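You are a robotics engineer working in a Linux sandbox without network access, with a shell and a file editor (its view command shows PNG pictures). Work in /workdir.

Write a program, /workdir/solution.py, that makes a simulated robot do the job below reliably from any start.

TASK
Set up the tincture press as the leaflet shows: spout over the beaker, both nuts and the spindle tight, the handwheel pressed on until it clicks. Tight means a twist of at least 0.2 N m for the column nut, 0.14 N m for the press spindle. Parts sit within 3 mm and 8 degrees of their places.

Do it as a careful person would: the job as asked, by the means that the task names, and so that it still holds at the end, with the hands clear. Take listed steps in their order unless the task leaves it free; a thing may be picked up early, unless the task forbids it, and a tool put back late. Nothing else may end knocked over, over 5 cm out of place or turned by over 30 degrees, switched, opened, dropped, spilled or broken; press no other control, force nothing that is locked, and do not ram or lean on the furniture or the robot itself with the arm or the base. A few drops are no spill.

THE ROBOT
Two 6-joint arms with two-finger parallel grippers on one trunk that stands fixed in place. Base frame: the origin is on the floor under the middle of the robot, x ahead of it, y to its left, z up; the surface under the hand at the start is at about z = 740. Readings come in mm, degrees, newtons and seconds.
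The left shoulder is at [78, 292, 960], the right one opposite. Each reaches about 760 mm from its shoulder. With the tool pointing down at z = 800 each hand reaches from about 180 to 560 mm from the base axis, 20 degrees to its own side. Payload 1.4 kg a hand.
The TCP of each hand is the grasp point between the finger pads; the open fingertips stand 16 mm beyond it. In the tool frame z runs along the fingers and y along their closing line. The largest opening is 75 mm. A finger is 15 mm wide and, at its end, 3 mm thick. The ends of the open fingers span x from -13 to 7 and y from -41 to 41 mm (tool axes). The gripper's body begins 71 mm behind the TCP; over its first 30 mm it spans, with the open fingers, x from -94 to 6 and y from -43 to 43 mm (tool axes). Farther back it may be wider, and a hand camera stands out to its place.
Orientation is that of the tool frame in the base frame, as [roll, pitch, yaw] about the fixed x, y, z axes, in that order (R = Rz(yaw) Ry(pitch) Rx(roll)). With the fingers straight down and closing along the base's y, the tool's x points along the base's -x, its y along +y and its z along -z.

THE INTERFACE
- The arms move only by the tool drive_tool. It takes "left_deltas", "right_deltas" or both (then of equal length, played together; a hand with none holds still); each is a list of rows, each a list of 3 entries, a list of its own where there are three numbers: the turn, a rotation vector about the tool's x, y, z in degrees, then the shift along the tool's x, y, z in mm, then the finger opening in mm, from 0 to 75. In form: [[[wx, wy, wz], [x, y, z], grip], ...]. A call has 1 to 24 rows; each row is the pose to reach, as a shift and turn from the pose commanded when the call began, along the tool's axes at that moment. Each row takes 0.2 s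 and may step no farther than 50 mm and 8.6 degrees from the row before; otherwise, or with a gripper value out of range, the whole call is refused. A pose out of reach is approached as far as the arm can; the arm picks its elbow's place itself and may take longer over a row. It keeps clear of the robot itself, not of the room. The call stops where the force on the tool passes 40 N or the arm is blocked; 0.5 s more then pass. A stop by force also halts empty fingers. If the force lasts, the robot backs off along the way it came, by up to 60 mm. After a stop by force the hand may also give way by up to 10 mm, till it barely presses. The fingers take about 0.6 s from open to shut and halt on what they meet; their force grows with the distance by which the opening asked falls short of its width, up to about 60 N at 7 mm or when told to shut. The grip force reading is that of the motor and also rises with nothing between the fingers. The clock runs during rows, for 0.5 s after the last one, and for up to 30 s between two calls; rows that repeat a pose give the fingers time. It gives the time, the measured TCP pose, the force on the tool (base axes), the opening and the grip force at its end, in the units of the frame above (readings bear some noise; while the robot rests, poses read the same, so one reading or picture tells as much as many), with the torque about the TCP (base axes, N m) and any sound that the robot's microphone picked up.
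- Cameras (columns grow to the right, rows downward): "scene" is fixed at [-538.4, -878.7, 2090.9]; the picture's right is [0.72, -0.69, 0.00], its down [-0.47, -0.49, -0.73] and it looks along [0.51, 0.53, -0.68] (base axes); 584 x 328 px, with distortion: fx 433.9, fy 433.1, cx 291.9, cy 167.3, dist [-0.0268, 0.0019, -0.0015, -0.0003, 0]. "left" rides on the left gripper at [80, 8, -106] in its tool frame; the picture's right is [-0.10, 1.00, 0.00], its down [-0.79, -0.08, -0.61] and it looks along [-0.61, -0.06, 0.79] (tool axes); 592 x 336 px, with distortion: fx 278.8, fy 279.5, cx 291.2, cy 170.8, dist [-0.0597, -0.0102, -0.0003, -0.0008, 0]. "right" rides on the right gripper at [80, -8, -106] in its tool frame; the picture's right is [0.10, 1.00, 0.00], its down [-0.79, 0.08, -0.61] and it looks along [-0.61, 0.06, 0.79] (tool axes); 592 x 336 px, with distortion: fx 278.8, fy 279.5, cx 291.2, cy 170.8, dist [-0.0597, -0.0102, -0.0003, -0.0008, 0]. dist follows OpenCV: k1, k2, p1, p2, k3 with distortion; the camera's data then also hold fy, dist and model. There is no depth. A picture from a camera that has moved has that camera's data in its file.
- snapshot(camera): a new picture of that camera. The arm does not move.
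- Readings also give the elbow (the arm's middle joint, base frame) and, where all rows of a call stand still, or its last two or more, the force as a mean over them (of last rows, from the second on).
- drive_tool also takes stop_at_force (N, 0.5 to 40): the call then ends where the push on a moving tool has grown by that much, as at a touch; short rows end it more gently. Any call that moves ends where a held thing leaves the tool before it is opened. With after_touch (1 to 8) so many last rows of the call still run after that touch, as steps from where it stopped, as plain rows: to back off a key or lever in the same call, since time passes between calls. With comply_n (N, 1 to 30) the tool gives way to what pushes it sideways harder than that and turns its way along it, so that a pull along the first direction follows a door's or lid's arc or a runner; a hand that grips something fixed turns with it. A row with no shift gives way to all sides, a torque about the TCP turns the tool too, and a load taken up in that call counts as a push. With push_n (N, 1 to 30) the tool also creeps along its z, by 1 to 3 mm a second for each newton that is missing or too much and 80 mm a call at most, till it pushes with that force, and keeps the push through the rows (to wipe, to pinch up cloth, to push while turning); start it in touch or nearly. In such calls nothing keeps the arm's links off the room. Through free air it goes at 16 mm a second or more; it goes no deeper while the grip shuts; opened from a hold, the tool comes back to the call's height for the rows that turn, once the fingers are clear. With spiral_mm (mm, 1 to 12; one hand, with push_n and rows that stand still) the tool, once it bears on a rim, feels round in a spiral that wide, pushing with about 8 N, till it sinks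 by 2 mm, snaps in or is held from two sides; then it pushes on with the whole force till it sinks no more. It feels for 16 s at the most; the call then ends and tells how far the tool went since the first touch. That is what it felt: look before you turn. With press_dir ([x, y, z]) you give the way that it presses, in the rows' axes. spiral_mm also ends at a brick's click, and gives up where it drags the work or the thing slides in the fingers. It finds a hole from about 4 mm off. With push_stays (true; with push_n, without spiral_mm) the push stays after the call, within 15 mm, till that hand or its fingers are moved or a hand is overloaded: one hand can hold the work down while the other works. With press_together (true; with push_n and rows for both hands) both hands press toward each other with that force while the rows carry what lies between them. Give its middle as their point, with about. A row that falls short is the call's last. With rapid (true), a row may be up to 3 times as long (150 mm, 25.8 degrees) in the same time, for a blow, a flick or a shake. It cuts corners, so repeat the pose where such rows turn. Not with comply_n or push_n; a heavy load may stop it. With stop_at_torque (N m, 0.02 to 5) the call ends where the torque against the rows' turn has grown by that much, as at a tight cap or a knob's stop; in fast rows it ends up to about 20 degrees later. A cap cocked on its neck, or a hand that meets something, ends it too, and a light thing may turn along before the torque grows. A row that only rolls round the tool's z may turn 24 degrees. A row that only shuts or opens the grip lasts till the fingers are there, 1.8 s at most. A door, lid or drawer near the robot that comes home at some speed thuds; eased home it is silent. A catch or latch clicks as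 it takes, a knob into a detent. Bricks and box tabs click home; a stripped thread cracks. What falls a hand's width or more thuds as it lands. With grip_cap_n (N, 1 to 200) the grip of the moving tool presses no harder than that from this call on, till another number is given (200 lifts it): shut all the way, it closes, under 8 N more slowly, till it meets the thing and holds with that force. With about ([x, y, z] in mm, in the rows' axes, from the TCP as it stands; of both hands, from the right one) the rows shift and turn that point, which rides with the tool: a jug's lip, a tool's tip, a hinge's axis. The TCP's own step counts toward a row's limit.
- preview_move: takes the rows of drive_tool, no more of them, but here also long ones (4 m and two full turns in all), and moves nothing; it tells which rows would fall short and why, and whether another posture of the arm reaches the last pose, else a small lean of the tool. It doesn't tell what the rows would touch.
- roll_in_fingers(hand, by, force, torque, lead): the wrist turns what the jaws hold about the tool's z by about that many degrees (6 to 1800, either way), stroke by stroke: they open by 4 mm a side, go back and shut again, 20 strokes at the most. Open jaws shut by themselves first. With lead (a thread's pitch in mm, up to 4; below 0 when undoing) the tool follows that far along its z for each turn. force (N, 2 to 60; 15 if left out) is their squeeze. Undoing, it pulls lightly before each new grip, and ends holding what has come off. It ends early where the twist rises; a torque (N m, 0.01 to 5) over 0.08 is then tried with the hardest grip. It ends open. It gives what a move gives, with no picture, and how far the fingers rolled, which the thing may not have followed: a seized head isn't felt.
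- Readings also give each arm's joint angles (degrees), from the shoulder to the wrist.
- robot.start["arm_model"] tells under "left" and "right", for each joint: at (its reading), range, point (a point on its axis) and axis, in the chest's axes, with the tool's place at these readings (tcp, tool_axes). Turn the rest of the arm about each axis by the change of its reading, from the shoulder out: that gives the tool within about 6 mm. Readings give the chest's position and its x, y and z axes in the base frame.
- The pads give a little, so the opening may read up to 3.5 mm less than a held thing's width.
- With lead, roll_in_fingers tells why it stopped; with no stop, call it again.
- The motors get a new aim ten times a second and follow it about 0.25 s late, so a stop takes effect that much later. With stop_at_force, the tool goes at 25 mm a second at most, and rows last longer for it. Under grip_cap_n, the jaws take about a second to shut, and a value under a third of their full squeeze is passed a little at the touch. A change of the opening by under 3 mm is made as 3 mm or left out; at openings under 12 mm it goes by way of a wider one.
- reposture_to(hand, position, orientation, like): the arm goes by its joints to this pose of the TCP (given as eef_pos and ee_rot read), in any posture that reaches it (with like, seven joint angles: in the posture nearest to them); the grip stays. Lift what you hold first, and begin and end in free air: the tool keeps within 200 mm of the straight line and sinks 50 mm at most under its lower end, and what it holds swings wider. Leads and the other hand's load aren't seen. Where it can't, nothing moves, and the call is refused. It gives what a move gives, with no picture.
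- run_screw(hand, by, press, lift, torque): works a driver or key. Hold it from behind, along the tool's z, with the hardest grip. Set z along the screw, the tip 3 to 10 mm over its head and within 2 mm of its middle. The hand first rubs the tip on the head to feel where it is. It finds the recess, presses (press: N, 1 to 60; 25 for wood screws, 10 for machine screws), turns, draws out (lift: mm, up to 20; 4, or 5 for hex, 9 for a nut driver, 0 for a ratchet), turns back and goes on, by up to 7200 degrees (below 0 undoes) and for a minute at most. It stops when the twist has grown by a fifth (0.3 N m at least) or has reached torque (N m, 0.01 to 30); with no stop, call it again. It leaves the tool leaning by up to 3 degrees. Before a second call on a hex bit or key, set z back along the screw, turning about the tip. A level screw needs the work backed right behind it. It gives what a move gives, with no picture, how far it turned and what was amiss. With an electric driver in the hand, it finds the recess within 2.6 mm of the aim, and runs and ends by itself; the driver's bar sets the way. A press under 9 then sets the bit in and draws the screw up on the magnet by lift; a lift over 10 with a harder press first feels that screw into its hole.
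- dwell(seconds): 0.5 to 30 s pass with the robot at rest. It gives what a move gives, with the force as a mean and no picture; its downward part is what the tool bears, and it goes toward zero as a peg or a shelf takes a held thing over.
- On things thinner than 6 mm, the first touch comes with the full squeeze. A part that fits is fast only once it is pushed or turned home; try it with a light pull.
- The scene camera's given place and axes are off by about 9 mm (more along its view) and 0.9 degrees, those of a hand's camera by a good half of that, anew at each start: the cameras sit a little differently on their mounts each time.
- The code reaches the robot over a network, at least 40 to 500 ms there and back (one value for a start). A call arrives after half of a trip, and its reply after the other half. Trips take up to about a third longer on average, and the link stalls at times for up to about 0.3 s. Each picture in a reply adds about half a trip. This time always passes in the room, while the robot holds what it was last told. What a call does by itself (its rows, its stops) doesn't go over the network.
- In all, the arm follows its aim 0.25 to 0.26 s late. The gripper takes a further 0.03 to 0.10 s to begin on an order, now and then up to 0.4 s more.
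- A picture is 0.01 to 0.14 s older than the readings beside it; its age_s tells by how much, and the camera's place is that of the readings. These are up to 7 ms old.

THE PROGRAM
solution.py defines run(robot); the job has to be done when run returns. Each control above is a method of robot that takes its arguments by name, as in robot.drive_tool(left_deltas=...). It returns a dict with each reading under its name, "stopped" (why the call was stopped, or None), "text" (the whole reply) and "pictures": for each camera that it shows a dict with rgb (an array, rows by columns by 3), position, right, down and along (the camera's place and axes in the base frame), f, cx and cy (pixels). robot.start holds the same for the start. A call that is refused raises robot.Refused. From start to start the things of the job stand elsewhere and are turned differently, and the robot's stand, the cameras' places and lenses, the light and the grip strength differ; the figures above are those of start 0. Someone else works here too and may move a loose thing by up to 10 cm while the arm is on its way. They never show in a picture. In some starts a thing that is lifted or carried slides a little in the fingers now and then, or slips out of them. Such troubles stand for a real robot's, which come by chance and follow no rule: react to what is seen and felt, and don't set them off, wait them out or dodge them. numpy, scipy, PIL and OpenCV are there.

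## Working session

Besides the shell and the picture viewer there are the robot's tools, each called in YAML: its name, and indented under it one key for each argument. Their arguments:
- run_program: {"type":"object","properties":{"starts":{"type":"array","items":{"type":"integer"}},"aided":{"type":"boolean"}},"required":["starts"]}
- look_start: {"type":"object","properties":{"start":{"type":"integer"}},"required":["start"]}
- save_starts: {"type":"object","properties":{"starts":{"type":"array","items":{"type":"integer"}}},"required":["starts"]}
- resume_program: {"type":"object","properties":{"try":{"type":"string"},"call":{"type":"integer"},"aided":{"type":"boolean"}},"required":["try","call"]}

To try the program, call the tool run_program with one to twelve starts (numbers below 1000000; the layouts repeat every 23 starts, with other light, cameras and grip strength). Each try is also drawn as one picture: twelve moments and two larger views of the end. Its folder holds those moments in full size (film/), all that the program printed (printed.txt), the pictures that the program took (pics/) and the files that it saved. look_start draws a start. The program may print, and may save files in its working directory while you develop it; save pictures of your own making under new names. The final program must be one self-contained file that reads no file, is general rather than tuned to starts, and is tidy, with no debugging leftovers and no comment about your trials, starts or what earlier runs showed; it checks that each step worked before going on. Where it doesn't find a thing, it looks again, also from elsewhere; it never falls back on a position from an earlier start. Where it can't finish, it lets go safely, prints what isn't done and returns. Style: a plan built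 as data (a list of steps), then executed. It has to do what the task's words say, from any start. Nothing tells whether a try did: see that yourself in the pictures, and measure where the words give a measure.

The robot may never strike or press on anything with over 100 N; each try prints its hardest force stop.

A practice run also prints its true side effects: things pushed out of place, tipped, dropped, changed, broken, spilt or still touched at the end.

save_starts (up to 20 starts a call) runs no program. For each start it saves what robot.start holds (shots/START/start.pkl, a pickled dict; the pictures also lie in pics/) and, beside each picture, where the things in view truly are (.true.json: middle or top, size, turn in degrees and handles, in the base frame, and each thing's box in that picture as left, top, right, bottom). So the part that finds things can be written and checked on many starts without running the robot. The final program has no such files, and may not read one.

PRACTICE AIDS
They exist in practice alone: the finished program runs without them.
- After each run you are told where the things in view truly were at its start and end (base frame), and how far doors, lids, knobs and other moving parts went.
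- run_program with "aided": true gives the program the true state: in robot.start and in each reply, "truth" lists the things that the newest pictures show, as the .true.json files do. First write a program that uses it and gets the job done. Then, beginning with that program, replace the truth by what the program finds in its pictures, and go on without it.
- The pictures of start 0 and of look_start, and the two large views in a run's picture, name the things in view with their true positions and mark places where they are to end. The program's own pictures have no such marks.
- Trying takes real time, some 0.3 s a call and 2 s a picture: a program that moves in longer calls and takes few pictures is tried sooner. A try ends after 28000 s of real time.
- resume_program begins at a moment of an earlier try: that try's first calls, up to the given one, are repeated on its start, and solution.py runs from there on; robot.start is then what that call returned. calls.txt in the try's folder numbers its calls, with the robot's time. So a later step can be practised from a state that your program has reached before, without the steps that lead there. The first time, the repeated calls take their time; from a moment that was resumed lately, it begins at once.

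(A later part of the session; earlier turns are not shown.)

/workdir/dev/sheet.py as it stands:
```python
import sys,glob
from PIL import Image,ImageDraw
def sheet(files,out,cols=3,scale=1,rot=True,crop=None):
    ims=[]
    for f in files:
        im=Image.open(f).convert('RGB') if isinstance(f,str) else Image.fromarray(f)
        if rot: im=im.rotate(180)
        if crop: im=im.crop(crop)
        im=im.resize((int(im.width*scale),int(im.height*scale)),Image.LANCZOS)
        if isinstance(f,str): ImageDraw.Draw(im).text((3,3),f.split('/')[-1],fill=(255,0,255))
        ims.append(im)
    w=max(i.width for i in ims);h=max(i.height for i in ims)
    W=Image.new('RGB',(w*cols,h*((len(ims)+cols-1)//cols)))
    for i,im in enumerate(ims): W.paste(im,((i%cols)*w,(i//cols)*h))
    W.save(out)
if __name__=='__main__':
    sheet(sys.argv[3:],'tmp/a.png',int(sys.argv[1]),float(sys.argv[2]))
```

run_program:
  starts: [0,2,3,5,7,8,11,13,15,18,19,20]
  aided: true

```text
start 0: the program crashed; ended at 22 s after 21 calls; force stops 0; side effects: none; picture: runs/010_start0/film.png
truly, at the start (base frame, mm): press base middle [457.0, 246.0, 842.0], turned 73.0 degrees; small beaker middle [417.0, -218.0, 760.0], turned -19.0 degrees; drip pan middle [329.0, 490.0, 751.0], turned 174.0 degrees; drain plate middle [221.0, 49.0, 745.0], turned 31.0 degrees; press basket middle [230.0, 414.0, 775.0], turned 6.0 degrees; herb bundle middle [205.0, 248.0, 764.0], turned 132.0 degrees; press piston middle [289.0, 238.0, 755.0], turned 96.0 degrees; pressure block middle [449.0, 415.0, 752.0], turned 32.0 degrees; crossbar middle [377.0, -53.0, 751.0], turned 107.0 degrees; column nut middle [459.0, -140.0, 747.0], turned -107.0 degrees; column nut middle [492.0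, -78.0, 747.0], turned 166.0 degrees; press spindle middle [499.0, -317.0, 751.0], turned -51.0 degrees; handwheel middle [542.0, -163.0, 749.0], turned -32.0 degrees; screw rest middle [388.0, -300.0, 757.0], turned -90.0 degrees; cleaning cloth middle [383.0, -692.0, 921.0], its own corners [[313.0, -614.0, 913.0], [309.0, -624.0, 919.0], [294.0, -632.0, 922.0], [318.0, -613.0, 929.0]], 27% lying open; watering can middle [628.0, -700.0, 1061.0], turned 0.0 degrees
truly, at the end (base frame, mm): press base middle [457.0, 246.0, 842.0], turned 73.0 degrees; small beaker middle [417.0, -218.0, 760.0], turned -19.0 degrees; drip pan middle [329.0, 490.0, 751.0], turned 174.0 degrees; drain plate middle [221.0, 49.0, 745.0], turned 31.0 degrees; press basket middle [230.0, 414.0, 775.0], turned 6.0 degrees; herb bundle middle [205.0, 248.0, 764.0], turned 132.0 degrees; press piston middle [289.0, 238.0, 755.0], turned 96.0 degrees; pressure block middle [449.0, 415.0, 752.0], turned 32.0 degrees; crossbar middle [377.0, -53.0, 751.0], turned 107.0 degrees; column nut middle [459.0, -140.0, 747.0], turned -107.0 degrees; column nut middle [492.0, -78.0, 747.0], turned 166.0 degrees; press spindle middle [499.0, -317.0, 751.0], turned -51.0 degrees; handwheel middle [542.0, -163.0, 749.0], turned -32.0 degrees; screw rest middle [388.0, -300.0, 757.0], turned -90.0 degrees; leaflet middle [698.0, -18.0, 873.0], turned -90.0 degrees
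Traceback (most recent call last):
  File "solution.py", line 221, in run
    r=drive(P)
  File "solution.py", line 201, in drive
    def drive(paths): return robot.drive_tool(**{a.h+'_deltas':a.rows(p) for a,p in zip(arms,paths)})
                             ~~~~~~~~~~~~~~~~^^^^^^^^^^^^^^^^^^^^^^^^^^^^^^^^^^^^^^^^^^^^^^^^^^^^^^^^
Refused: row 4 steps farther than a row can; nothing moved

start 2: the program crashed; ended at 21 s after 21 calls; force stops 0; side effects: none; picture: runs/010_start2/film.png
truly, at the start (base frame, mm): press base middle [510.0, 94.0, 842.0], turned -28.0 degrees; small beaker middle [315.0, -173.0, 760.0], turned 21.0 degrees; drip pan middle [480.0, 417.0, 751.0], turned 88.0 degrees; drain plate middle [462.0, 275.0, 745.0], turned -165.0 degrees; press basket middle [341.0, 338.0, 775.0], turned -93.0 degrees; herb bundle middle [301.0, 255.0, 764.0], turned 97.0 degrees; press piston middle [638.0, 395.0, 755.0], turned -11.0 degrees; pressure block middle [333.0, 66.0, 752.0], turned -158.0 degrees; crossbar middle [491.0, -413.0, 751.0], turned 179.0 degrees; column nut middle [622.0, -183.0, 747.0], turned -74.0 degrees; column nut middle [438.0, -75.0, 747.0], turned 142.0 degrees; press spindle middle [405.0, -199.0, 751.0], turned 36.0 degrees; handwheel middle [752.0, -247.0, 749.0], turned 39.0 degrees; cleaning cloth middle [483.0, -692.0, 921.0], its own corners [[413.0, -614.0, 913.0], [409.0, -624.0, 919.0], [394.0, -632.0, 922.0], [418.0, -613.0, 929.0]], 27% lying open; screw rest middle [488.0, -300.0, 757.0], turned -90.0 degrees
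truly, at the end (base frame, mm): press base middle [510.0, 94.0, 842.0], turned -28.0 degrees; small beaker middle [315.0, -173.0, 760.0], turned 21.0 degrees; drip pan middle [480.0, 417.0, 751.0], turned 88.0 degrees; drain plate middle [462.0, 275.0, 745.0], turned -165.0 degrees; press basket middle [341.0, 338.0, 775.0], turned -93.0 degrees; herb bundle middle [301.0, 255.0, 764.0], turned 97.0 degrees; press piston middle [638.0, 395.0, 755.0], turned -11.0 degrees; pressure block middle [333.0, 66.0, 752.0], turned -158.0 degrees; crossbar middle [491.0, -413.0, 751.0], turned 179.0 degrees; column nut middle [622.0, -183.0, 747.0], turned -74.0 degrees; column nut middle [438.0, -75.0, 747.0], turned 142.0 degrees; press spindle middle [405.0, -199.0, 751.0], turned 36.0 degrees; handwheel middle [752.0, -247.0, 749.0], turned 39.0 degrees; screw rest middle [488.0, -300.0, 757.0], turned -90.0 degrees; leaflet middle [791.0, 173.0, 873.0], turned -91.0 degrees
Traceback (most recent call last):
  File "solution.py", line 221, in run
    r=drive(P)
  File "solution.py", line 201, in drive
    def drive(paths): return robot.drive_tool(**{a.h+'_deltas':a.rows(p) for a,p in zip(arms,paths)})
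                             ~~~~~~~~~~~~~~~~^^^^^^^^^^^^^^^^^^^^^^^^^^^^^^^^^^^^^^^^^^^^^^^^^^^^^^^^
Refused: row 4 steps farther than a row can; nothing moved

start 3: the program crashed; ended at 18 s after 21 calls; force stops 0; side effects: none; picture: runs/010_start3/film.png
truly, at the start (base frame, mm): press base middle [547.0, 18.0, 842.0], turned 20.0 degrees; small beaker middle [651.0, -156.0, 760.0], turned -12.0 degrees; drip pan middle [316.0, 167.0, 751.0], turned 162.0 degrees; drain plate middle [304.0, -59.0, 745.0], turned -176.0 degrees; press basket middle [534.0, 318.0, 775.0], turned 159.0 degrees; herb bundle middle [617.0, 270.0, 764.0], turned -10.0 degrees; press piston middle [348.0, 337.0, 755.0], turned 60.0 degrees; pressure block middle [512.0, 226.0, 752.0], turned 28.0 degrees; crossbar middle [689.0, -333.0, 751.0], turned 56.0 degrees; column nut middle [519.0, -170.0, 747.0], turned -107.0 degrees; column nut middle [372.0, -65.0, 747.0], turned 80.0 degrees; press spindle middle [400.0, -153.0, 751.0], turned 163.0 degrees; handwheel middle [313.0, -307.0, 749.0], turned -81.0 degrees; screw rest middle [488.0, -350.0, 757.0], turned -90.0 degrees
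truly, at the end (base frame, mm): press base middle [547.0, 18.0, 842.0], turned 20.0 degrees; small beaker middle [651.0, -156.0, 760.0], turned -12.0 degrees; drip pan middle [316.0, 167.0, 751.0], turned 162.0 degrees; drain plate middle [304.0, -59.0, 745.0], turned -176.0 degrees; press basket middle [534.0, 318.0, 775.0], turned 159.0 degrees; herb bundle middle [617.0, 270.0, 764.0], turned -10.0 degrees; press piston middle [348.0, 337.0, 755.0], turned 60.0 degrees; pressure block middle [512.0, 226.0, 752.0], turned 28.0 degrees; crossbar middle [689.0, -333.0, 751.0], turned 56.0 degrees; column nut middle [519.0, -170.0, 747.0], turned -107.0 degrees; column nut middle [372.0, -65.0, 747.0], turned 80.0 degrees; press spindle middle [400.0, -153.0, 751.0], turned 163.0 degrees; handwheel middle [313.0, -307.0, 749.0], turned -81.0 degrees; screw rest middle [488.0, -350.0, 757.0], turned -90.0 degrees; leaflet middle [794.0, -17.0, 873.0], turned -88.0 degrees
Traceback (most recent call last):
  File "solution.py", line 221, in run
    r=drive(P)
  File "solution.py", line 201, in drive
    def drive(paths): return robot.drive_tool(**{a.h+'_deltas':a.rows(p) for a,p in zip(arms,paths)})
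                             ~~~~~~~~~~~~~~~~^^^^^^^^^^^^^^^^^^^^^^^^^^^^^^^^^^^^^^^^^^^^^^^^^^^^^^^^
Refused: row 4 steps farther than a row can; nothing moved

start 5: the program crashed; ended at 21 s after 21 calls; force stops 0; side effects: none; picture: runs/010_start5/film.png
truly, at the start (base frame, mm): press base middle [577.0, 186.0, 842.0], turned 93.0 degrees; small beaker middle [339.0, 196.0, 760.0], turned -171.0 degrees; drip pan middle [496.0, 541.0, 751.0], turned -165.0 degrees; drain plate middle [358.0, 278.0, 745.0], turned -173.0 degrees; press basket middle [642.0, 528.0, 775.0], turned 123.0 degrees; herb bundle middle [396.0, 536.0, 764.0], turned 35.0 degrees; press piston middle [531.0, 389.0, 755.0], turned 131.0 degrees; pressure block middle [435.0, 228.0, 752.0], turned 30.0 degrees; crossbar middle [695.0, -113.0, 751.0], turned -152.0 degrees; column nut middle [440.0, -297.0, 747.0], turned 69.0 degrees; column nut middle [577.0, -15.0, 747.0], turned 124.0 degrees; press spindle middle [471.0, 26.0, 751.0], turned 93.0 degrees; handwheel middle [405.0, -35.0, 749.0], turned -99.0 degrees; screw rest middle [538.0, -150.0, 757.0], turned -90.0 degrees
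truly, at the end (base frame, mm): press base middle [577.0, 186.0, 842.0], turned 93.0 degrees; small beaker middle [339.0, 196.0, 760.0], turned -171.0 degrees; drip pan middle [496.0, 541.0, 751.0], turned -165.0 degrees; drain plate middle [358.0, 278.0, 745.0], turned -173.0 degrees; press basket middle [642.0, 528.0, 775.0], turned 123.0 degrees; herb bundle middle [396.0, 536.0, 764.0], turned 35.0 degrees; press piston middle [531.0, 389.0, 755.0], turned 131.0 degrees; pressure block middle [435.0, 228.0, 752.0], turned 30.0 degrees; crossbar middle [695.0, -113.0, 751.0], turned -152.0 degrees; column nut middle [440.0, -297.0, 747.0], turned 69.0 degrees; column nut middle [577.0, -15.0, 747.0], turned 124.0 degrees; press spindle middle [471.0, 26.0, 751.0], turned 93.0 degrees; handwheel middle [405.0, -35.0, 749.0], turned -99.0 degrees; screw rest middle [538.0, -150.0, 757.0], turned -90.0 degrees; cleaning cloth middle [533.0, -542.0, 921.0], its own corners [[463.0, -464.0, 913.0], [459.0, -474.0, 919.0], [444.0, -482.0, 922.0], [468.0, -463.0, 929.0]], 27% lying open; leaflet middle [819.0, 276.0, 873.0], turned -88.0 degrees
Traceback (most recent call last):
  File "solution.py", line 221, in run
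    r=drive(P)
  File "solution.py", line 201, in drive
    def drive(paths): return robot.drive_tool(**{a.h+'_deltas':a.rows(p) for a,p in zip(arms,paths)})
                             ~~~~~~~~~~~~~~~~^^^^^^^^^^^^^^^^^^^^^^^^^^^^^^^^^^^^^^^^^^^^^^^^^^^^^^^^
Refused: row 4 steps farther than a row can; nothing moved

start 7: the program crashed; ended at 30 s after 21 calls; force stops 0; side effects: none; picture: runs/010_start7/film.png
truly, at the start (base frame, mm): press base middle [431.0, -457.0, 842.0], turned 43.0 degrees; small beaker middle [407.0, -268.0, 760.0], turned 124.0 degrees; drip pan middle [694.0, -313.0, 751.0], turned -39.0 degrees; drain plate middle [764.0, -200.0, 745.0], turned 55.0 degrees; press basket middle [637.0, -213.0, 775.0], turned 130.0 degrees; herb bundle middle [534.0, -302.0, 764.0], turned -48.0 degrees; press piston middle [450.0, -91.0, 755.0], turned -17.0 degrees; pressure block middle [554.0, -194.0, 752.0], turned 45.0 degrees; crossbar middle [240.0, -749.0, 751.0], turned 40.0 degrees; column nut middle [491.0, -582.0, 747.0], turned 86.0 degrees; column nut middle [285.0, -526.0, 747.0], turned -108.0 degrees; press spindle middle [425.0, -632.0, 751.0], turned -136.0 degrees; handwheel middle [259.0, -362.0, 749.0], turned -36.0 degrees; screw rest middle [168.0, -663.0, 757.0], turned -135.0 degrees
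truly, at the end (base frame, mm): press base middle [431.0, -457.0, 842.0], turned 43.0 degrees; small beaker middle [407.0, -268.0, 760.0], turned 124.0 degrees; drip pan middle [694.0, -313.0, 751.0], turned -39.0 degrees; drain plate middle [764.0, -200.0, 745.0], turned 55.0 degrees; press basket middle [637.0, -213.0, 775.0], turned 130.0 degrees; herb bundle middle [534.0, -302.0, 764.0], turned -48.0 degrees; press piston middle [450.0, -91.0, 755.0], turned -17.0 degrees; pressure block middle [554.0, -194.0, 752.0], turned 45.0 degrees; crossbar middle [240.0, -749.0, 751.0], turned 40.0 degrees; column nut middle [491.0, -582.0, 747.0], turned 86.0 degrees; column nut middle [285.0, -526.0, 747.0], turned -108.0 degrees; press spindle middle [425.0, -632.0, 751.0], turned -136.0 degrees; handwheel middle [259.0, -362.0, 749.0], turned -36.0 degrees
Traceback (most recent call last):
  File "solution.py", line 221, in run
    r=drive(P)
  File "solution.py", line 201, in drive
    def drive(paths): return robot.drive_tool(**{a.h+'_deltas':a.rows(p) for a,p in zip(arms,paths)})
                             ~~~~~~~~~~~~~~~~^^^^^^^^^^^^^^^^^^^^^^^^^^^^^^^^^^^^^^^^^^^^^^^^^^^^^^^^
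Refused: row 4 steps farther than a row can; nothing moved

start 8: the program crashed; ended at 23 s after 21 calls; force stops 0; side effects: none; picture: runs/010_start8/film.png
truly, at the start (base frame, mm): press base middle [483.0, -76.0, 842.0], turned -169.0 degrees; small beaker middle [265.0, -365.0, 760.0], turned -138.0 degrees; drip pan middle [399.0, 174.0, 751.0], turned 89.0 degrees; drain plate middle [355.0, 294.0, 745.0], turned 87.0 degrees; press basket middle [536.0, 345.0, 775.0], turned -160.0 degrees; herb bundle middle [284.0, -114.0, 764.0], turned 66.0 degrees; press piston middle [537.0, 152.0, 755.0], turned -118.0 degrees; pressure block middle [296.0, 88.0, 752.0], turned -105.0 degrees; crossbar middle [589.0, -502.0, 751.0], turned 36.0 degrees; column nut middle [355.0, -543.0, 747.0], turned -129.0 degrees; column nut middle [597.0, -246.0, 747.0], turned 3.0 degrees; press spindle middle [329.0, -289.0, 751.0], turned 19.0 degrees; handwheel middle [526.0, -252.0, 749.0], turned 74.0 degrees; screw rest middle [438.0, -450.0, 757.0], turned -90.0 degrees; leaflet middle [751.0, -132.0, 873.0], turned -94.0 degrees
truly, at the end (base frame, mm): press base middle [483.0, -76.0, 842.0], turned -169.0 degrees; small beaker middle [265.0, -365.0, 760.0], turned -138.0 degrees; drip pan middle [399.0, 174.0, 751.0], turned 89.0 degrees; drain plate middle [355.0, 294.0, 745.0], turned 87.0 degrees; press basket middle [536.0, 345.0, 775.0], turned -160.0 degrees; herb bundle middle [284.0, -114.0, 764.0], turned 66.0 degrees; press piston middle [537.0, 152.0, 755.0], turned -118.0 degrees; pressure block middle [296.0, 88.0, 752.0], turned -105.0 degrees; crossbar middle [589.0, -502.0, 751.0], turned 36.0 degrees; column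 nut middle [597.0, -246.0, 747.0], turned 3.0 degrees; press spindle middle [329.0, -289.0, 751.0], turned 19.0 degrees; handwheel middle [526.0, -252.0, 749.0], turned 74.0 degrees; screw rest middle [438.0, -450.0, 757.0], turned -90.0 degrees; leaflet middle [751.0, -132.0, 873.0], turned -94.0 degrees
Traceback (most recent call last):
  File "solution.py", line 221, in run
    r=drive(P)
  File "solution.py", line 201, in drive
    def drive(paths): return robot.drive_tool(**{a.h+'_deltas':a.rows(p) for a,p in zip(arms,paths)})
                             ~~~~~~~~~~~~~~~~^^^^^^^^^^^^^^^^^^^^^^^^^^^^^^^^^^^^^^^^^^^^^^^^^^^^^^^^
Refused: row 4 steps farther than a row can; nothing moved

start 11: the program crashed; ended at 23 s after 21 calls; force stops 0; side effects: none; picture: runs/010_start11/film.png
truly, at the start (base frame, mm): press base middle [408.0, -182.0, 842.0], turned 89.0 degrees; small beaker middle [343.0, -454.0, 760.0], turned -3.0 degrees; drip pan middle [582.0, 44.0, 751.0], turned -99.0 degrees; drain plate middle [413.0, 131.0, 745.0], turned 91.0 degrees; press basket middle [409.0, 241.0, 775.0], turned -102.0 degrees; herb bundle middle [505.0, 148.0, 764.0], turned -7.0 degrees; press piston middle [694.0, 183.0, 755.0], turned 78.0 degrees; pressure block middle [489.0, -8.0, 752.0], turned -180.0 degrees; crossbar middle [540.0, -347.0, 751.0], turned 104.0 degrees; column nut middle [575.0, -206.0, 747.0], turned 123.0 degrees; column nut middle [287.0, -152.0, 747.0], turned 85.0 degrees; press spindle middle [710.0, -406.0, 751.0], turned 59.0 degrees; handwheel middle [448.0, -606.0, 749.0], turned -143.0 degrees; screw rest middle [488.0, -500.0, 757.0], turned -90.0 degrees
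truly, at the end (base frame, mm): press base middle [408.0, -182.0, 842.0], turned 89.0 degrees; small beaker middle [343.0, -454.0, 760.0], turned -3.0 degrees; drip pan middle [582.0, 44.0, 751.0], turned -99.0 degrees; drain plate middle [413.0, 131.0, 745.0], turned 91.0 degrees; press basket middle [409.0, 241.0, 775.0], turned -102.0 degrees; herb bundle middle [505.0, 148.0, 764.0], turned -7.0 degrees; press piston middle [694.0, 183.0, 755.0], turned 78.0 degrees; pressure block middle [489.0, -8.0, 752.0], turned -180.0 degrees; crossbar middle [540.0, -347.0, 751.0], turned 104.0 degrees; column nut middle [575.0, -206.0, 747.0], turned 123.0 degrees; column nut middle [287.0, -152.0, 747.0], turned 85.0 degrees; press spindle middle [710.0, -406.0, 751.0], turned 59.0 degrees; handwheel middle [448.0, -606.0, 749.0], turned -143.0 degrees; screw rest middle [488.0, -500.0, 757.0], turned -90.0 degrees; leaflet middle [772.0, -92.0, 873.0], turned -96.0 degrees
Traceback (most recent call last):
  File "solution.py", line 221, in run
    r=drive(P)
  File "solution.py", line 201, in drive
    def drive(paths): return robot.drive_tool(**{a.h+'_deltas':a.rows(p) for a,p in zip(arms,paths)})
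                             ~~~~~~~~~~~~~~~~^^^^^^^^^^^^^^^^^^^^^^^^^^^^^^^^^^^^^^^^^^^^^^^^^^^^^^^^
Refused: row 4 steps farther than a row can; nothing moved

start 13: the program crashed; ended at 27 s after 21 calls; force stops 0; side effects: none; picture: runs/010_start13/film.png
truly, at the start (base frame, mm): press base middle [411.0, -191.0, 842.0], turned 167.0 degrees; small beaker middle [244.0, -167.0, 760.0], turned -49.0 degrees; drip pan middle [279.0, 30.0, 751.0], turned 14.0 degrees; drain plate middle [361.0, 210.0, 745.0], turned 10.0 degrees; press basket middle [475.0, 147.0, 775.0], turned 142.0 degrees; herb bundle middle [579.0, 172.0, 764.0], turned 86.0 degrees; press piston middle [632.0, 88.0, 755.0], turned -73.0 degrees; pressure block middle [573.0, -78.0, 752.0], turned 72.0 degrees; crossbar middle [471.0, -354.0, 751.0], turned 178.0 degrees; column nut middle [581.0, -210.0, 747.0], turned 166.0 degrees; column nut middle [248.0, -410.0, 747.0], turned 1.0 degrees; press spindle middle [313.0, -334.0, 751.0], turned -22.0 degrees; handwheel middle [316.0, -566.0, 749.0], turned -92.0 degrees; screw rest middle [438.0, -550.0, 757.0], turned -90.0 degrees
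truly, at the end (base frame, mm): press base middle [411.0, -191.0, 842.0], turned 167.0 degrees; small beaker middle [244.0, -167.0, 760.0], turned -49.0 degrees; drip pan middle [279.0, 30.0, 751.0], turned 14.0 degrees; drain plate middle [361.0, 210.0, 745.0], turned 10.0 degrees; press basket middle [475.0, 147.0, 775.0], turned 142.0 degrees; herb bundle middle [579.0, 172.0, 764.0], turned 86.0 degrees; press piston middle [632.0, 88.0, 755.0], turned -73.0 degrees; pressure block middle [573.0, -78.0, 752.0], turned 72.0 degrees; crossbar middle [471.0, -354.0, 751.0], turned 178.0 degrees; column nut middle [581.0, -210.0, 747.0], turned 166.0 degrees; column nut middle [248.0, -410.0, 747.0], turned 1.0 degrees; press spindle middle [313.0, -334.0, 751.0], turned -22.0 degrees; handwheel middle [316.0, -566.0, 749.0], turned -92.0 degrees; leaflet middle [766.0, -229.0, 873.0], turned -93.0 degrees; screw rest middle [438.0, -550.0, 757.0], turned -90.0 degrees
Traceback (most recent call last):
  File "solution.py", line 221, in run
    r=drive(P)
  File "solution.py", line 201, in drive
    def drive(paths): return robot.drive_tool(**{a.h+'_deltas':a.rows(p) for a,p in zip(arms,paths)})
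                             ~~~~~~~~~~~~~~~~^^^^^^^^^^^^^^^^^^^^^^^^^^^^^^^^^^^^^^^^^^^^^^^^^^^^^^^^
Refused: row 4 steps farther than a row can; nothing moved

start 15: the program crashed; ended at 30 s after 21 calls; force stops 0; side effects: none; picture: runs/010_start15/film.png
truly, at the start (base frame, mm): press base middle [556.0, -10.0, 842.0], turned -90.0 degrees; small beaker middle [377.0, -379.0, 760.0], turned -68.0 degrees; drip pan middle [590.0, 187.0, 751.0], turned 122.0 degrees; drain plate middle [724.0, 310.0, 745.0], turned -144.0 degrees; press basket middle [395.0, 404.0, 775.0], turned 44.0 degrees; herb bundle middle [355.0, 204.0, 764.0], turned -119.0 degrees; press piston middle [541.0, 472.0, 755.0], turned -179.0 degrees; pressure block middle [419.0, 28.0, 752.0], turned 104.0 degrees; crossbar middle [686.0, -5.0, 751.0], turned 89.0 degrees; column nut middle [458.0, -322.0, 747.0], turned -58.0 degrees; column nut middle [376.0, -92.0, 747.0], turned -155.0 degrees; press spindle middle [544.0, -227.0, 751.0], turned -30.0 degrees; handwheel middle [401.0, -195.0, 749.0], turned 12.0 degrees; screw rest middle [538.0, -350.0, 757.0], turned -90.0 degrees; cleaning cloth middle [533.0, -742.0, 921.0], its own corners [[463.0, -664.0, 913.0], [459.0, -674.0, 919.0], [444.0, -682.0, 922.0], [468.0, -663.0, 929.0]], 27% lying open
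truly, at the end (base frame, mm): press base middle [556.0, -10.0, 842.0], turned -90.0 degrees; small beaker middle [377.0, -379.0, 760.0], turned -68.0 degrees; drip pan middle [590.0, 187.0, 751.0], turned 122.0 degrees; drain plate middle [724.0, 310.0, 745.0], turned -144.0 degrees; press basket middle [395.0, 404.0, 775.0], turned 44.0 degrees; herb bundle middle [355.0, 204.0, 764.0], turned -119.0 degrees; press piston middle [541.0, 472.0, 755.0], turned -179.0 degrees; pressure block middle [419.0, 28.0, 752.0], turned 104.0 degrees; crossbar middle [686.0, -5.0, 751.0], turned 89.0 degrees; column nut middle [458.0, -322.0, 747.0], turned -58.0 degrees; column nut middle [376.0, -92.0, 747.0], turned -155.0 degrees; press spindle middle [544.0, -227.0, 751.0], turned -30.0 degrees; handwheel middle [401.0, -195.0, 749.0], turned 12.0 degrees; screw rest middle [538.0, -350.0, 757.0], turned -90.0 degrees
Traceback (most recent call last):
  File "solution.py", line 221, in run
    r=drive(P)
  File "solution.py", line 201, in drive
    def drive(paths): return robot.drive_tool(**{a.h+'_deltas':a.rows(p) for a,p in zip(arms,paths)})
                             ~~~~~~~~~~~~~~~~^^^^^^^^^^^^^^^^^^^^^^^^^^^^^^^^^^^^^^^^^^^^^^^^^^^^^^^^
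Refused: row 4 steps farther than a row can; nothing moved

start 18: the program crashed; ended at 28 s after 21 calls; force stops 0; side effects: none; picture: runs/010_start18/film.png
truly, at the start (base frame, mm): press base middle [470.0, -56.0, 842.0], turned -90.0 degrees; small beaker middle [692.0, -378.0, 760.0], turned 67.0 degrees; drip pan middle [342.0, 190.0, 751.0], turned 174.0 degrees; drain plate middle [753.0, 312.0, 745.0], turned 130.0 degrees; press basket middle [566.0, 238.0, 775.0], turned -114.0 degrees; herb bundle middle [534.0, 107.0, 764.0], turned 106.0 degrees; press piston middle [340.0, 353.0, 755.0], turned 84.0 degrees; pressure block middle [465.0, 242.0, 752.0], turned -19.0 degrees; crossbar middle [562.0, -325.0, 751.0], turned -83.0 degrees; column nut middle [661.0, -15.0, 747.0], turned 84.0 degrees; column nut middle [339.0, -40.0, 747.0], turned -86.0 degrees; press spindle middle [714.0, -291.0, 751.0], turned -34.0 degrees; handwheel middle [437.0, -496.0, 749.0], turned 91.0 degrees; screw rest middle [488.0, -400.0, 757.0], turned -90.0 degrees; cleaning cloth middle [483.0, -792.0, 921.0], its own corners [[413.0, -714.0, 913.0], [409.0, -724.0, 919.0], [394.0, -732.0, 922.0], [418.0, -713.0, 929.0]], 27% lying open
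truly, at the end (base frame, mm): press base middle [470.0, -56.0, 842.0], turned -90.0 degrees; small beaker middle [692.0, -378.0, 760.0], turned 67.0 degrees; drip pan middle [342.0, 190.0, 751.0], turned 174.0 degrees; drain plate middle [753.0, 312.0, 745.0], turned 130.0 degrees; press basket middle [566.0, 238.0, 775.0], turned -114.0 degrees; herb bundle middle [534.0, 107.0, 764.0], turned 106.0 degrees; press piston middle [340.0, 353.0, 755.0], turned 84.0 degrees; pressure block middle [465.0, 242.0, 752.0], turned -19.0 degrees; crossbar middle [562.0, -325.0, 751.0], turned -83.0 degrees; column nut middle [661.0, -15.0, 747.0], turned 84.0 degrees; column nut middle [339.0, -40.0, 747.0], turned -86.0 degrees; press spindle middle [714.0, -291.0, 751.0], turned -34.0 degrees; handwheel middle [437.0, -496.0, 749.0], turned 91.0 degrees; screw rest middle [488.0, -400.0, 757.0], turned -90.0 degrees
Traceback (most recent call last):
  File "solution.py", line 221, in run
    r=drive(P)
  File "solution.py", line 201, in drive
    def drive(paths): return robot.drive_tool(**{a.h+'_deltas':a.rows(p) for a,p in zip(arms,paths)})
                             ~~~~~~~~~~~~~~~~^^^^^^^^^^^^^^^^^^^^^^^^^^^^^^^^^^^^^^^^^^^^^^^^^^^^^^^^
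Refused: row 4 steps farther than a row can; nothing moved

start 19: the program crashed; ended at 24 s after 21 calls; force stops 0; side effects: none; picture: runs/010_start19/film.png
truly, at the start (base frame, mm): press base middle [614.0, -143.0, 842.0], turned 174.0 degrees; small beaker middle [460.0, 40.0, 760.0], turned 75.0 degrees; drip pan middle [619.0, 73.0, 751.0], turned 135.0 degrees; drain plate middle [381.0, 115.0, 745.0], turned 18.0 degrees; press basket middle [731.0, 201.0, 775.0], turned -155.0 degrees; herb bundle middle [620.0, 257.0, 764.0], turned -139.0 degrees; press piston middle [500.0, 236.0, 755.0], turned -51.0 degrees; pressure block middle [467.0, 105.0, 752.0], turned 90.0 degrees; crossbar middle [704.0, -357.0, 751.0], turned -51.0 degrees; column nut middle [429.0, -289.0, 747.0], turned 147.0 degrees; column nut middle [431.0, -100.0, 747.0], turned -95.0 degrees; press spindle middle [442.0, -214.0, 751.0], turned 6.0 degrees; handwheel middle [496.0, -365.0, 749.0], turned -11.0 degrees
truly, at the end (base frame, mm): press base middle [614.0, -143.0, 842.0], turned 174.0 degrees; small beaker middle [460.0, 40.0, 760.0], turned 75.0 degrees; drip pan middle [619.0, 73.0, 751.0], turned 135.0 degrees; drain plate middle [381.0, 115.0, 745.0], turned 18.0 degrees; press basket middle [731.0, 201.0, 775.0], turned -155.0 degrees; herb bundle middle [620.0, 257.0, 764.0], turned -139.0 degrees; press piston middle [500.0, 236.0, 755.0], turned -51.0 degrees; pressure block middle [467.0, 105.0, 752.0], turned 90.0 degrees; crossbar middle [704.0, -357.0, 751.0], turned -51.0 degrees; column nut middle [429.0, -289.0, 747.0], turned 147.0 degrees; column nut middle [431.0, -100.0, 747.0], turned -95.0 degrees; press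 spindle middle [442.0, -214.0, 751.0], turned 6.0 degrees; handwheel middle [496.0, -365.0, 749.0], turned -11.0 degrees; screw rest middle [588.0, -450.0, 757.0], turned -90.0 degrees
Traceback (most recent call last):
  File "solution.py", line 221, in run
    r=drive(P)
  File "solution.py", line 201, in drive
    def drive(paths): return robot.drive_tool(**{a.h+'_deltas':a.rows(p) for a,p in zip(arms,paths)})
                             ~~~~~~~~~~~~~~~~^^^^^^^^^^^^^^^^^^^^^^^^^^^^^^^^^^^^^^^^^^^^^^^^^^^^^^^^
Refused: row 4 steps farther than a row can; nothing moved

start 20: the program crashed; ended at 24 s after 21 calls; force stops 0; side effects: none; picture: runs/010_start20/film.png
truly, at the start (base frame, mm): press base middle [506.0, 140.0, 842.0], turned -90.0 degrees; small beaker middle [319.0, 192.0, 760.0], turned 154.0 degrees; drip pan middle [561.0, 331.0, 751.0], turned -163.0 degrees; drain plate middle [389.0, 136.0, 745.0], turned 0.0 degrees; press basket middle [549.0, 453.0, 775.0], turned 14.0 degrees; herb bundle middle [553.0, 554.0, 764.0], turned 128.0 degrees; press piston middle [371.0, 265.0, 755.0], turned -6.0 degrees; pressure block middle [305.0, 53.0, 752.0], turned -76.0 degrees; crossbar middle [731.0, -165.0, 751.0], turned 4.0 degrees; column nut middle [622.0, -5.0, 747.0], turned -114.0 degrees; column nut middle [388.0, 34.0, 747.0], turned -114.0 degrees; press spindle middle [624.0, 97.0, 751.0], turned 134.0 degrees; handwheel middle [380.0, -186.0, 749.0], turned 68.0 degrees; cleaning cloth middle [483.0, -592.0, 921.0], its own corners [[413.0, -514.0, 913.0], [409.0, -524.0, 919.0], [394.0, -532.0, 922.0], [418.0, -513.0, 929.0]], 27% lying open; screw rest middle [488.0, -200.0, 757.0], turned -90.0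 degrees; sponge middle [448.0, -790.0, 926.0]
truly, at the end (base frame, mm): press base middle [506.0, 140.0, 842.0], turned -90.0 degrees; small beaker middle [319.0, 192.0, 760.0], turned 154.0 degrees; drip pan middle [561.0, 331.0, 751.0], turned -163.0 degrees; drain plate middle [389.0, 136.0, 745.0], turned 0.0 degrees; press basket middle [549.0, 453.0, 775.0], turned 14.0 degrees; herb bundle middle [553.0, 554.0, 764.0], turned 128.0 degrees; press piston middle [371.0, 265.0, 755.0], turned -6.0 degrees; pressure block middle [305.0, 53.0, 752.0], turned -76.0 degrees; crossbar middle [731.0, -165.0, 751.0], turned 4.0 degrees; column nut middle [622.0, -5.0, 747.0], turned -114.0 degrees; column nut middle [388.0, 34.0, 747.0], turned -114.0 degrees; press spindle middle [624.0, 97.0, 751.0], turned 134.0 degrees; handwheel middle [380.0, -186.0, 749.0], turned 68.0 degrees; screw rest middle [488.0, -200.0, 757.0], turned -90.0 degrees; cleaning cloth middle [483.0, -592.0, 921.0], its own corners [[413.0, -514.0, 913.0], [409.0, -524.0, 919.0], [394.0, -532.0, 922.0], [418.0, -513.0, 929.0]], 27% lying open; leaflet middle [793.0, 128.0, 873.0], turned -86.0 degrees
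Traceback (most recent call last):
  File "solution.py", line 221, in run
    r=drive(P)
  File "solution.py", line 201, in drive
    def drive(paths): return robot.drive_tool(**{a.h+'_deltas':a.rows(p) for a,p in zip(arms,paths)})
                             ~~~~~~~~~~~~~~~~^^^^^^^^^^^^^^^^^^^^^^^^^^^^^^^^^^^^^^^^^^^^^^^^^^^^^^^^
Refused: row 4 steps farther than a row can; nothing moved
```

```bash
cd /workdir; head -24 tmp/top.txt | cut -c1-150; ls runs/010_start0/pics | tr '\n' ' '; cat runs/010_start0/pics/*4_left.json; for s in 0 7 20; do ls -la --time-style=full-iso runs/010_start$s runs/010_start$s/pics | awk '{print $7,$9}' | grep -E 'solution|printed|film$|01[0-9]_right.png' | tr '\n' ' '; echo; done; cat runs/010_start0/calls.txt | cut -c1-100 | head -30
```

```text
08:39:43
%CPU %MEM COMMAND;0.0 0.3 process_a+;0.0 0.0 kthreadd;0.0 0.0 pool_work+;0.0 0.0 kworker/R+;0.0 0.0 kworker/R+;
08:39:59
%CPU %MEM COMMAND;5.0 0.3 process_a+;0.0 0.0 kthreadd;0.0 0.0 pool_work+;0.0 0.0 kworker/R+;0.0 0.0 kworker/R+;
08:40:14
%CPU %MEM COMMAND;0.0 0.4 process_a+;0.0 0.0 kthreadd;0.0 0.0 pool_work+;0.0 0.0 kworker/R+;0.0 0.0 kworker/R+;
08:40:29
%CPU %MEM COMMAND;0.0 0.4 process_a+;0.0 0.0 kthreadd;0.0 0.0 pool_work+;0.0 0.0 kworker/R+;0.0 0.0 kworker/R+;
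08:40:44
%CPU %MEM COMMAND;0.0 0.5 process_a+;0.0 0.0 kthreadd;0.0 0.0 pool_work+;0.0 0.0 kworker/R+;0.0 0.0 kworker/R+;
08:41:00
%CPU %MEM COMMAND;5.0 2.6 python3.13;0.0 0.5 process_a+;0.0 0.0 kthreadd;0.0 0.0 pool_work+;0.0 0.0 kworker/R+;
08:41:15
%CPU %MEM COMMAND;5.0 0.0 kdamond.0;0.0 0.5 process_a+;0.0 0.0 kthreadd;0.0 0.0 pool_work+;0.0 0.0 kworker/R+;
08:41:30
%CPU %MEM COMMAND;0.0 0.6 process_a+;0.0 0.0 kthreadd;0.0 0.0 pool_work+;0.0 0.0 kworker/R+;0.0 0.0 kworker/R+;
08:41:45
%CPU %MEM COMMAND;0.0 0.4 process_a+;0.0 0.0 kthreadd;0.0 0.0 pool_work+;0.0 0.0 kworker/R+;0.0 0.0 kworker/R+;
08:42:00
%CPU %MEM COMMAND;0.0 0.3 process_a+;0.0 0.0 kthreadd;0.0 0.0 pool_work+;0.0 0.0 kworker/R+;0.0 0.0 kworker/R+;
000_left.json 000_left.png 000_right.json 000_right.png 000_scene.json 000_scene.png 004_left.json 004_left.png 005_right.json 005_right.png 008_left.json 008_left.png 009_right.json 009_right.png 011_left.json 011_left.png 012_right.json 012_right.png 015_left.json 015_left.png 016_right.json 016_right.png 018_left.json 018_left.png 019_right.json 019_right.png {"position": [267.5, 506.6, 1106.8], "right": [0.5725, 0.8199, 0.0066], "down": [0.6511, -0.4596, 0.604], "along": [0.4982, -0.3415, -0.797], "f": 278.8, "cx": 291.2, "cy": 170.8, "fy": 279.5, "dist": [-0.0597, -0.0102, -0.0003, -0.0008, 0], "model": "radial", "age_s": 0.101}08:41:43.297111838 film 08:41:35.760944950 printed.txt 08:40:57.969866603 solution.py 00:00:00.000000000 012_right.png 00:00:00.000000000 016_right.png 00:00:00.000000000 019_right.png 
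08:41:33.541111481 film 08:41:25.632075074 printed.txt 08:40:36.385109392 solution.py 00:00:00.000000000 013_right.png 00:00:00.000000000 016_right.png 
08:41:48.813112039 film 08:41:41.035450666 printed.txt 08:41:01.290638645 solution.py 00:00:00.000000000 013_right.png 00:00:00.000000000 016_right.png 
1 1.0 s reposture_to
2 2.0 s reposture_to
3 4.2 s drive_tool
4 4.4 s snapshot
5 4.7 s snapshot
6 7.0 s drive_tool
7 7.2 s snapshot
8 7.4 s snapshot
9 9.8 s drive_tool
10 10.0 s snapshot
11 10.3 s snapshot
12 12.3 s drive_tool
13 12.5 s snapshot
14 12.8 s snapshot
15 14.5 s drive_tool
16 14.7 s snapshot
17 15.0 s snapshot
18 17.4 s drive_tool
19 18.7 s drive_tool
20 21.6 s drive_tool
```

```bash
cd /workdir && cat > dev/truth.py <<'E'
import json,glob,numpy as np
from PIL import Image
KIND={'press base':'base','small beaker':'beaker','drip pan':'pan','drain plate':'plate','press basket':'basket','herb bundle':'herb','press piston':'piston','pressure block':'block','crossbar':'bar','column nut':'nut','press spindle':'spindle','handwheel':'wheel','screw rest':'rest','leaflet':'leaflet'}
LEAF={0:(698,-18,-90),2:(791,173,-91),3:(794,-17,-88),5:(819,276,-88),8:(751,-132,-94),11:(772,-92,-96),13:(766,-229,-93),20:(793,128,-86)}
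def truth(s):
    s%=23;T={}
    for c in ('scene','left','right'):
        for t in json.load(open(f'/workdir/shots/{s}/pics/000_{c}.true.json'))['things']:
            if t['name'] in KIND:T[(t['name'],tuple(t['centre']))]=(KIND[t['name']],t['centre'][0],t['centre'][1],t['yaw'])
    o=list(T.values())
    if s==19:o.append(('rest',588,-450,-90))
    if s in LEAF and not any(t[0]=='leaflet' for t in o):o.append(('leaflet',*LEAF[s]))
    return o
def load(f):
    d=json.load(open(f[:-4]+'.json'));d['rgb']=np.array(Image.open(f).convert('RGB'));return d
E
python - <<'E'
import sys,glob;sys.path.insert(0,'dev')
from sheet import sheet
f=[]
for s,ii in ((7,(3,4,5,7,8,10)),(0,(5,6,9)),(13,(4,5,11)),(19,(3,6,10)),(5,(3,4,6))):
    g=sorted(glob.glob(f'runs/010_start{s}/pics/*.png'));f+=[g[i] for i in ii]
sheet(f,'tmp/a.png',3)
E
```

```text
(no output)
```

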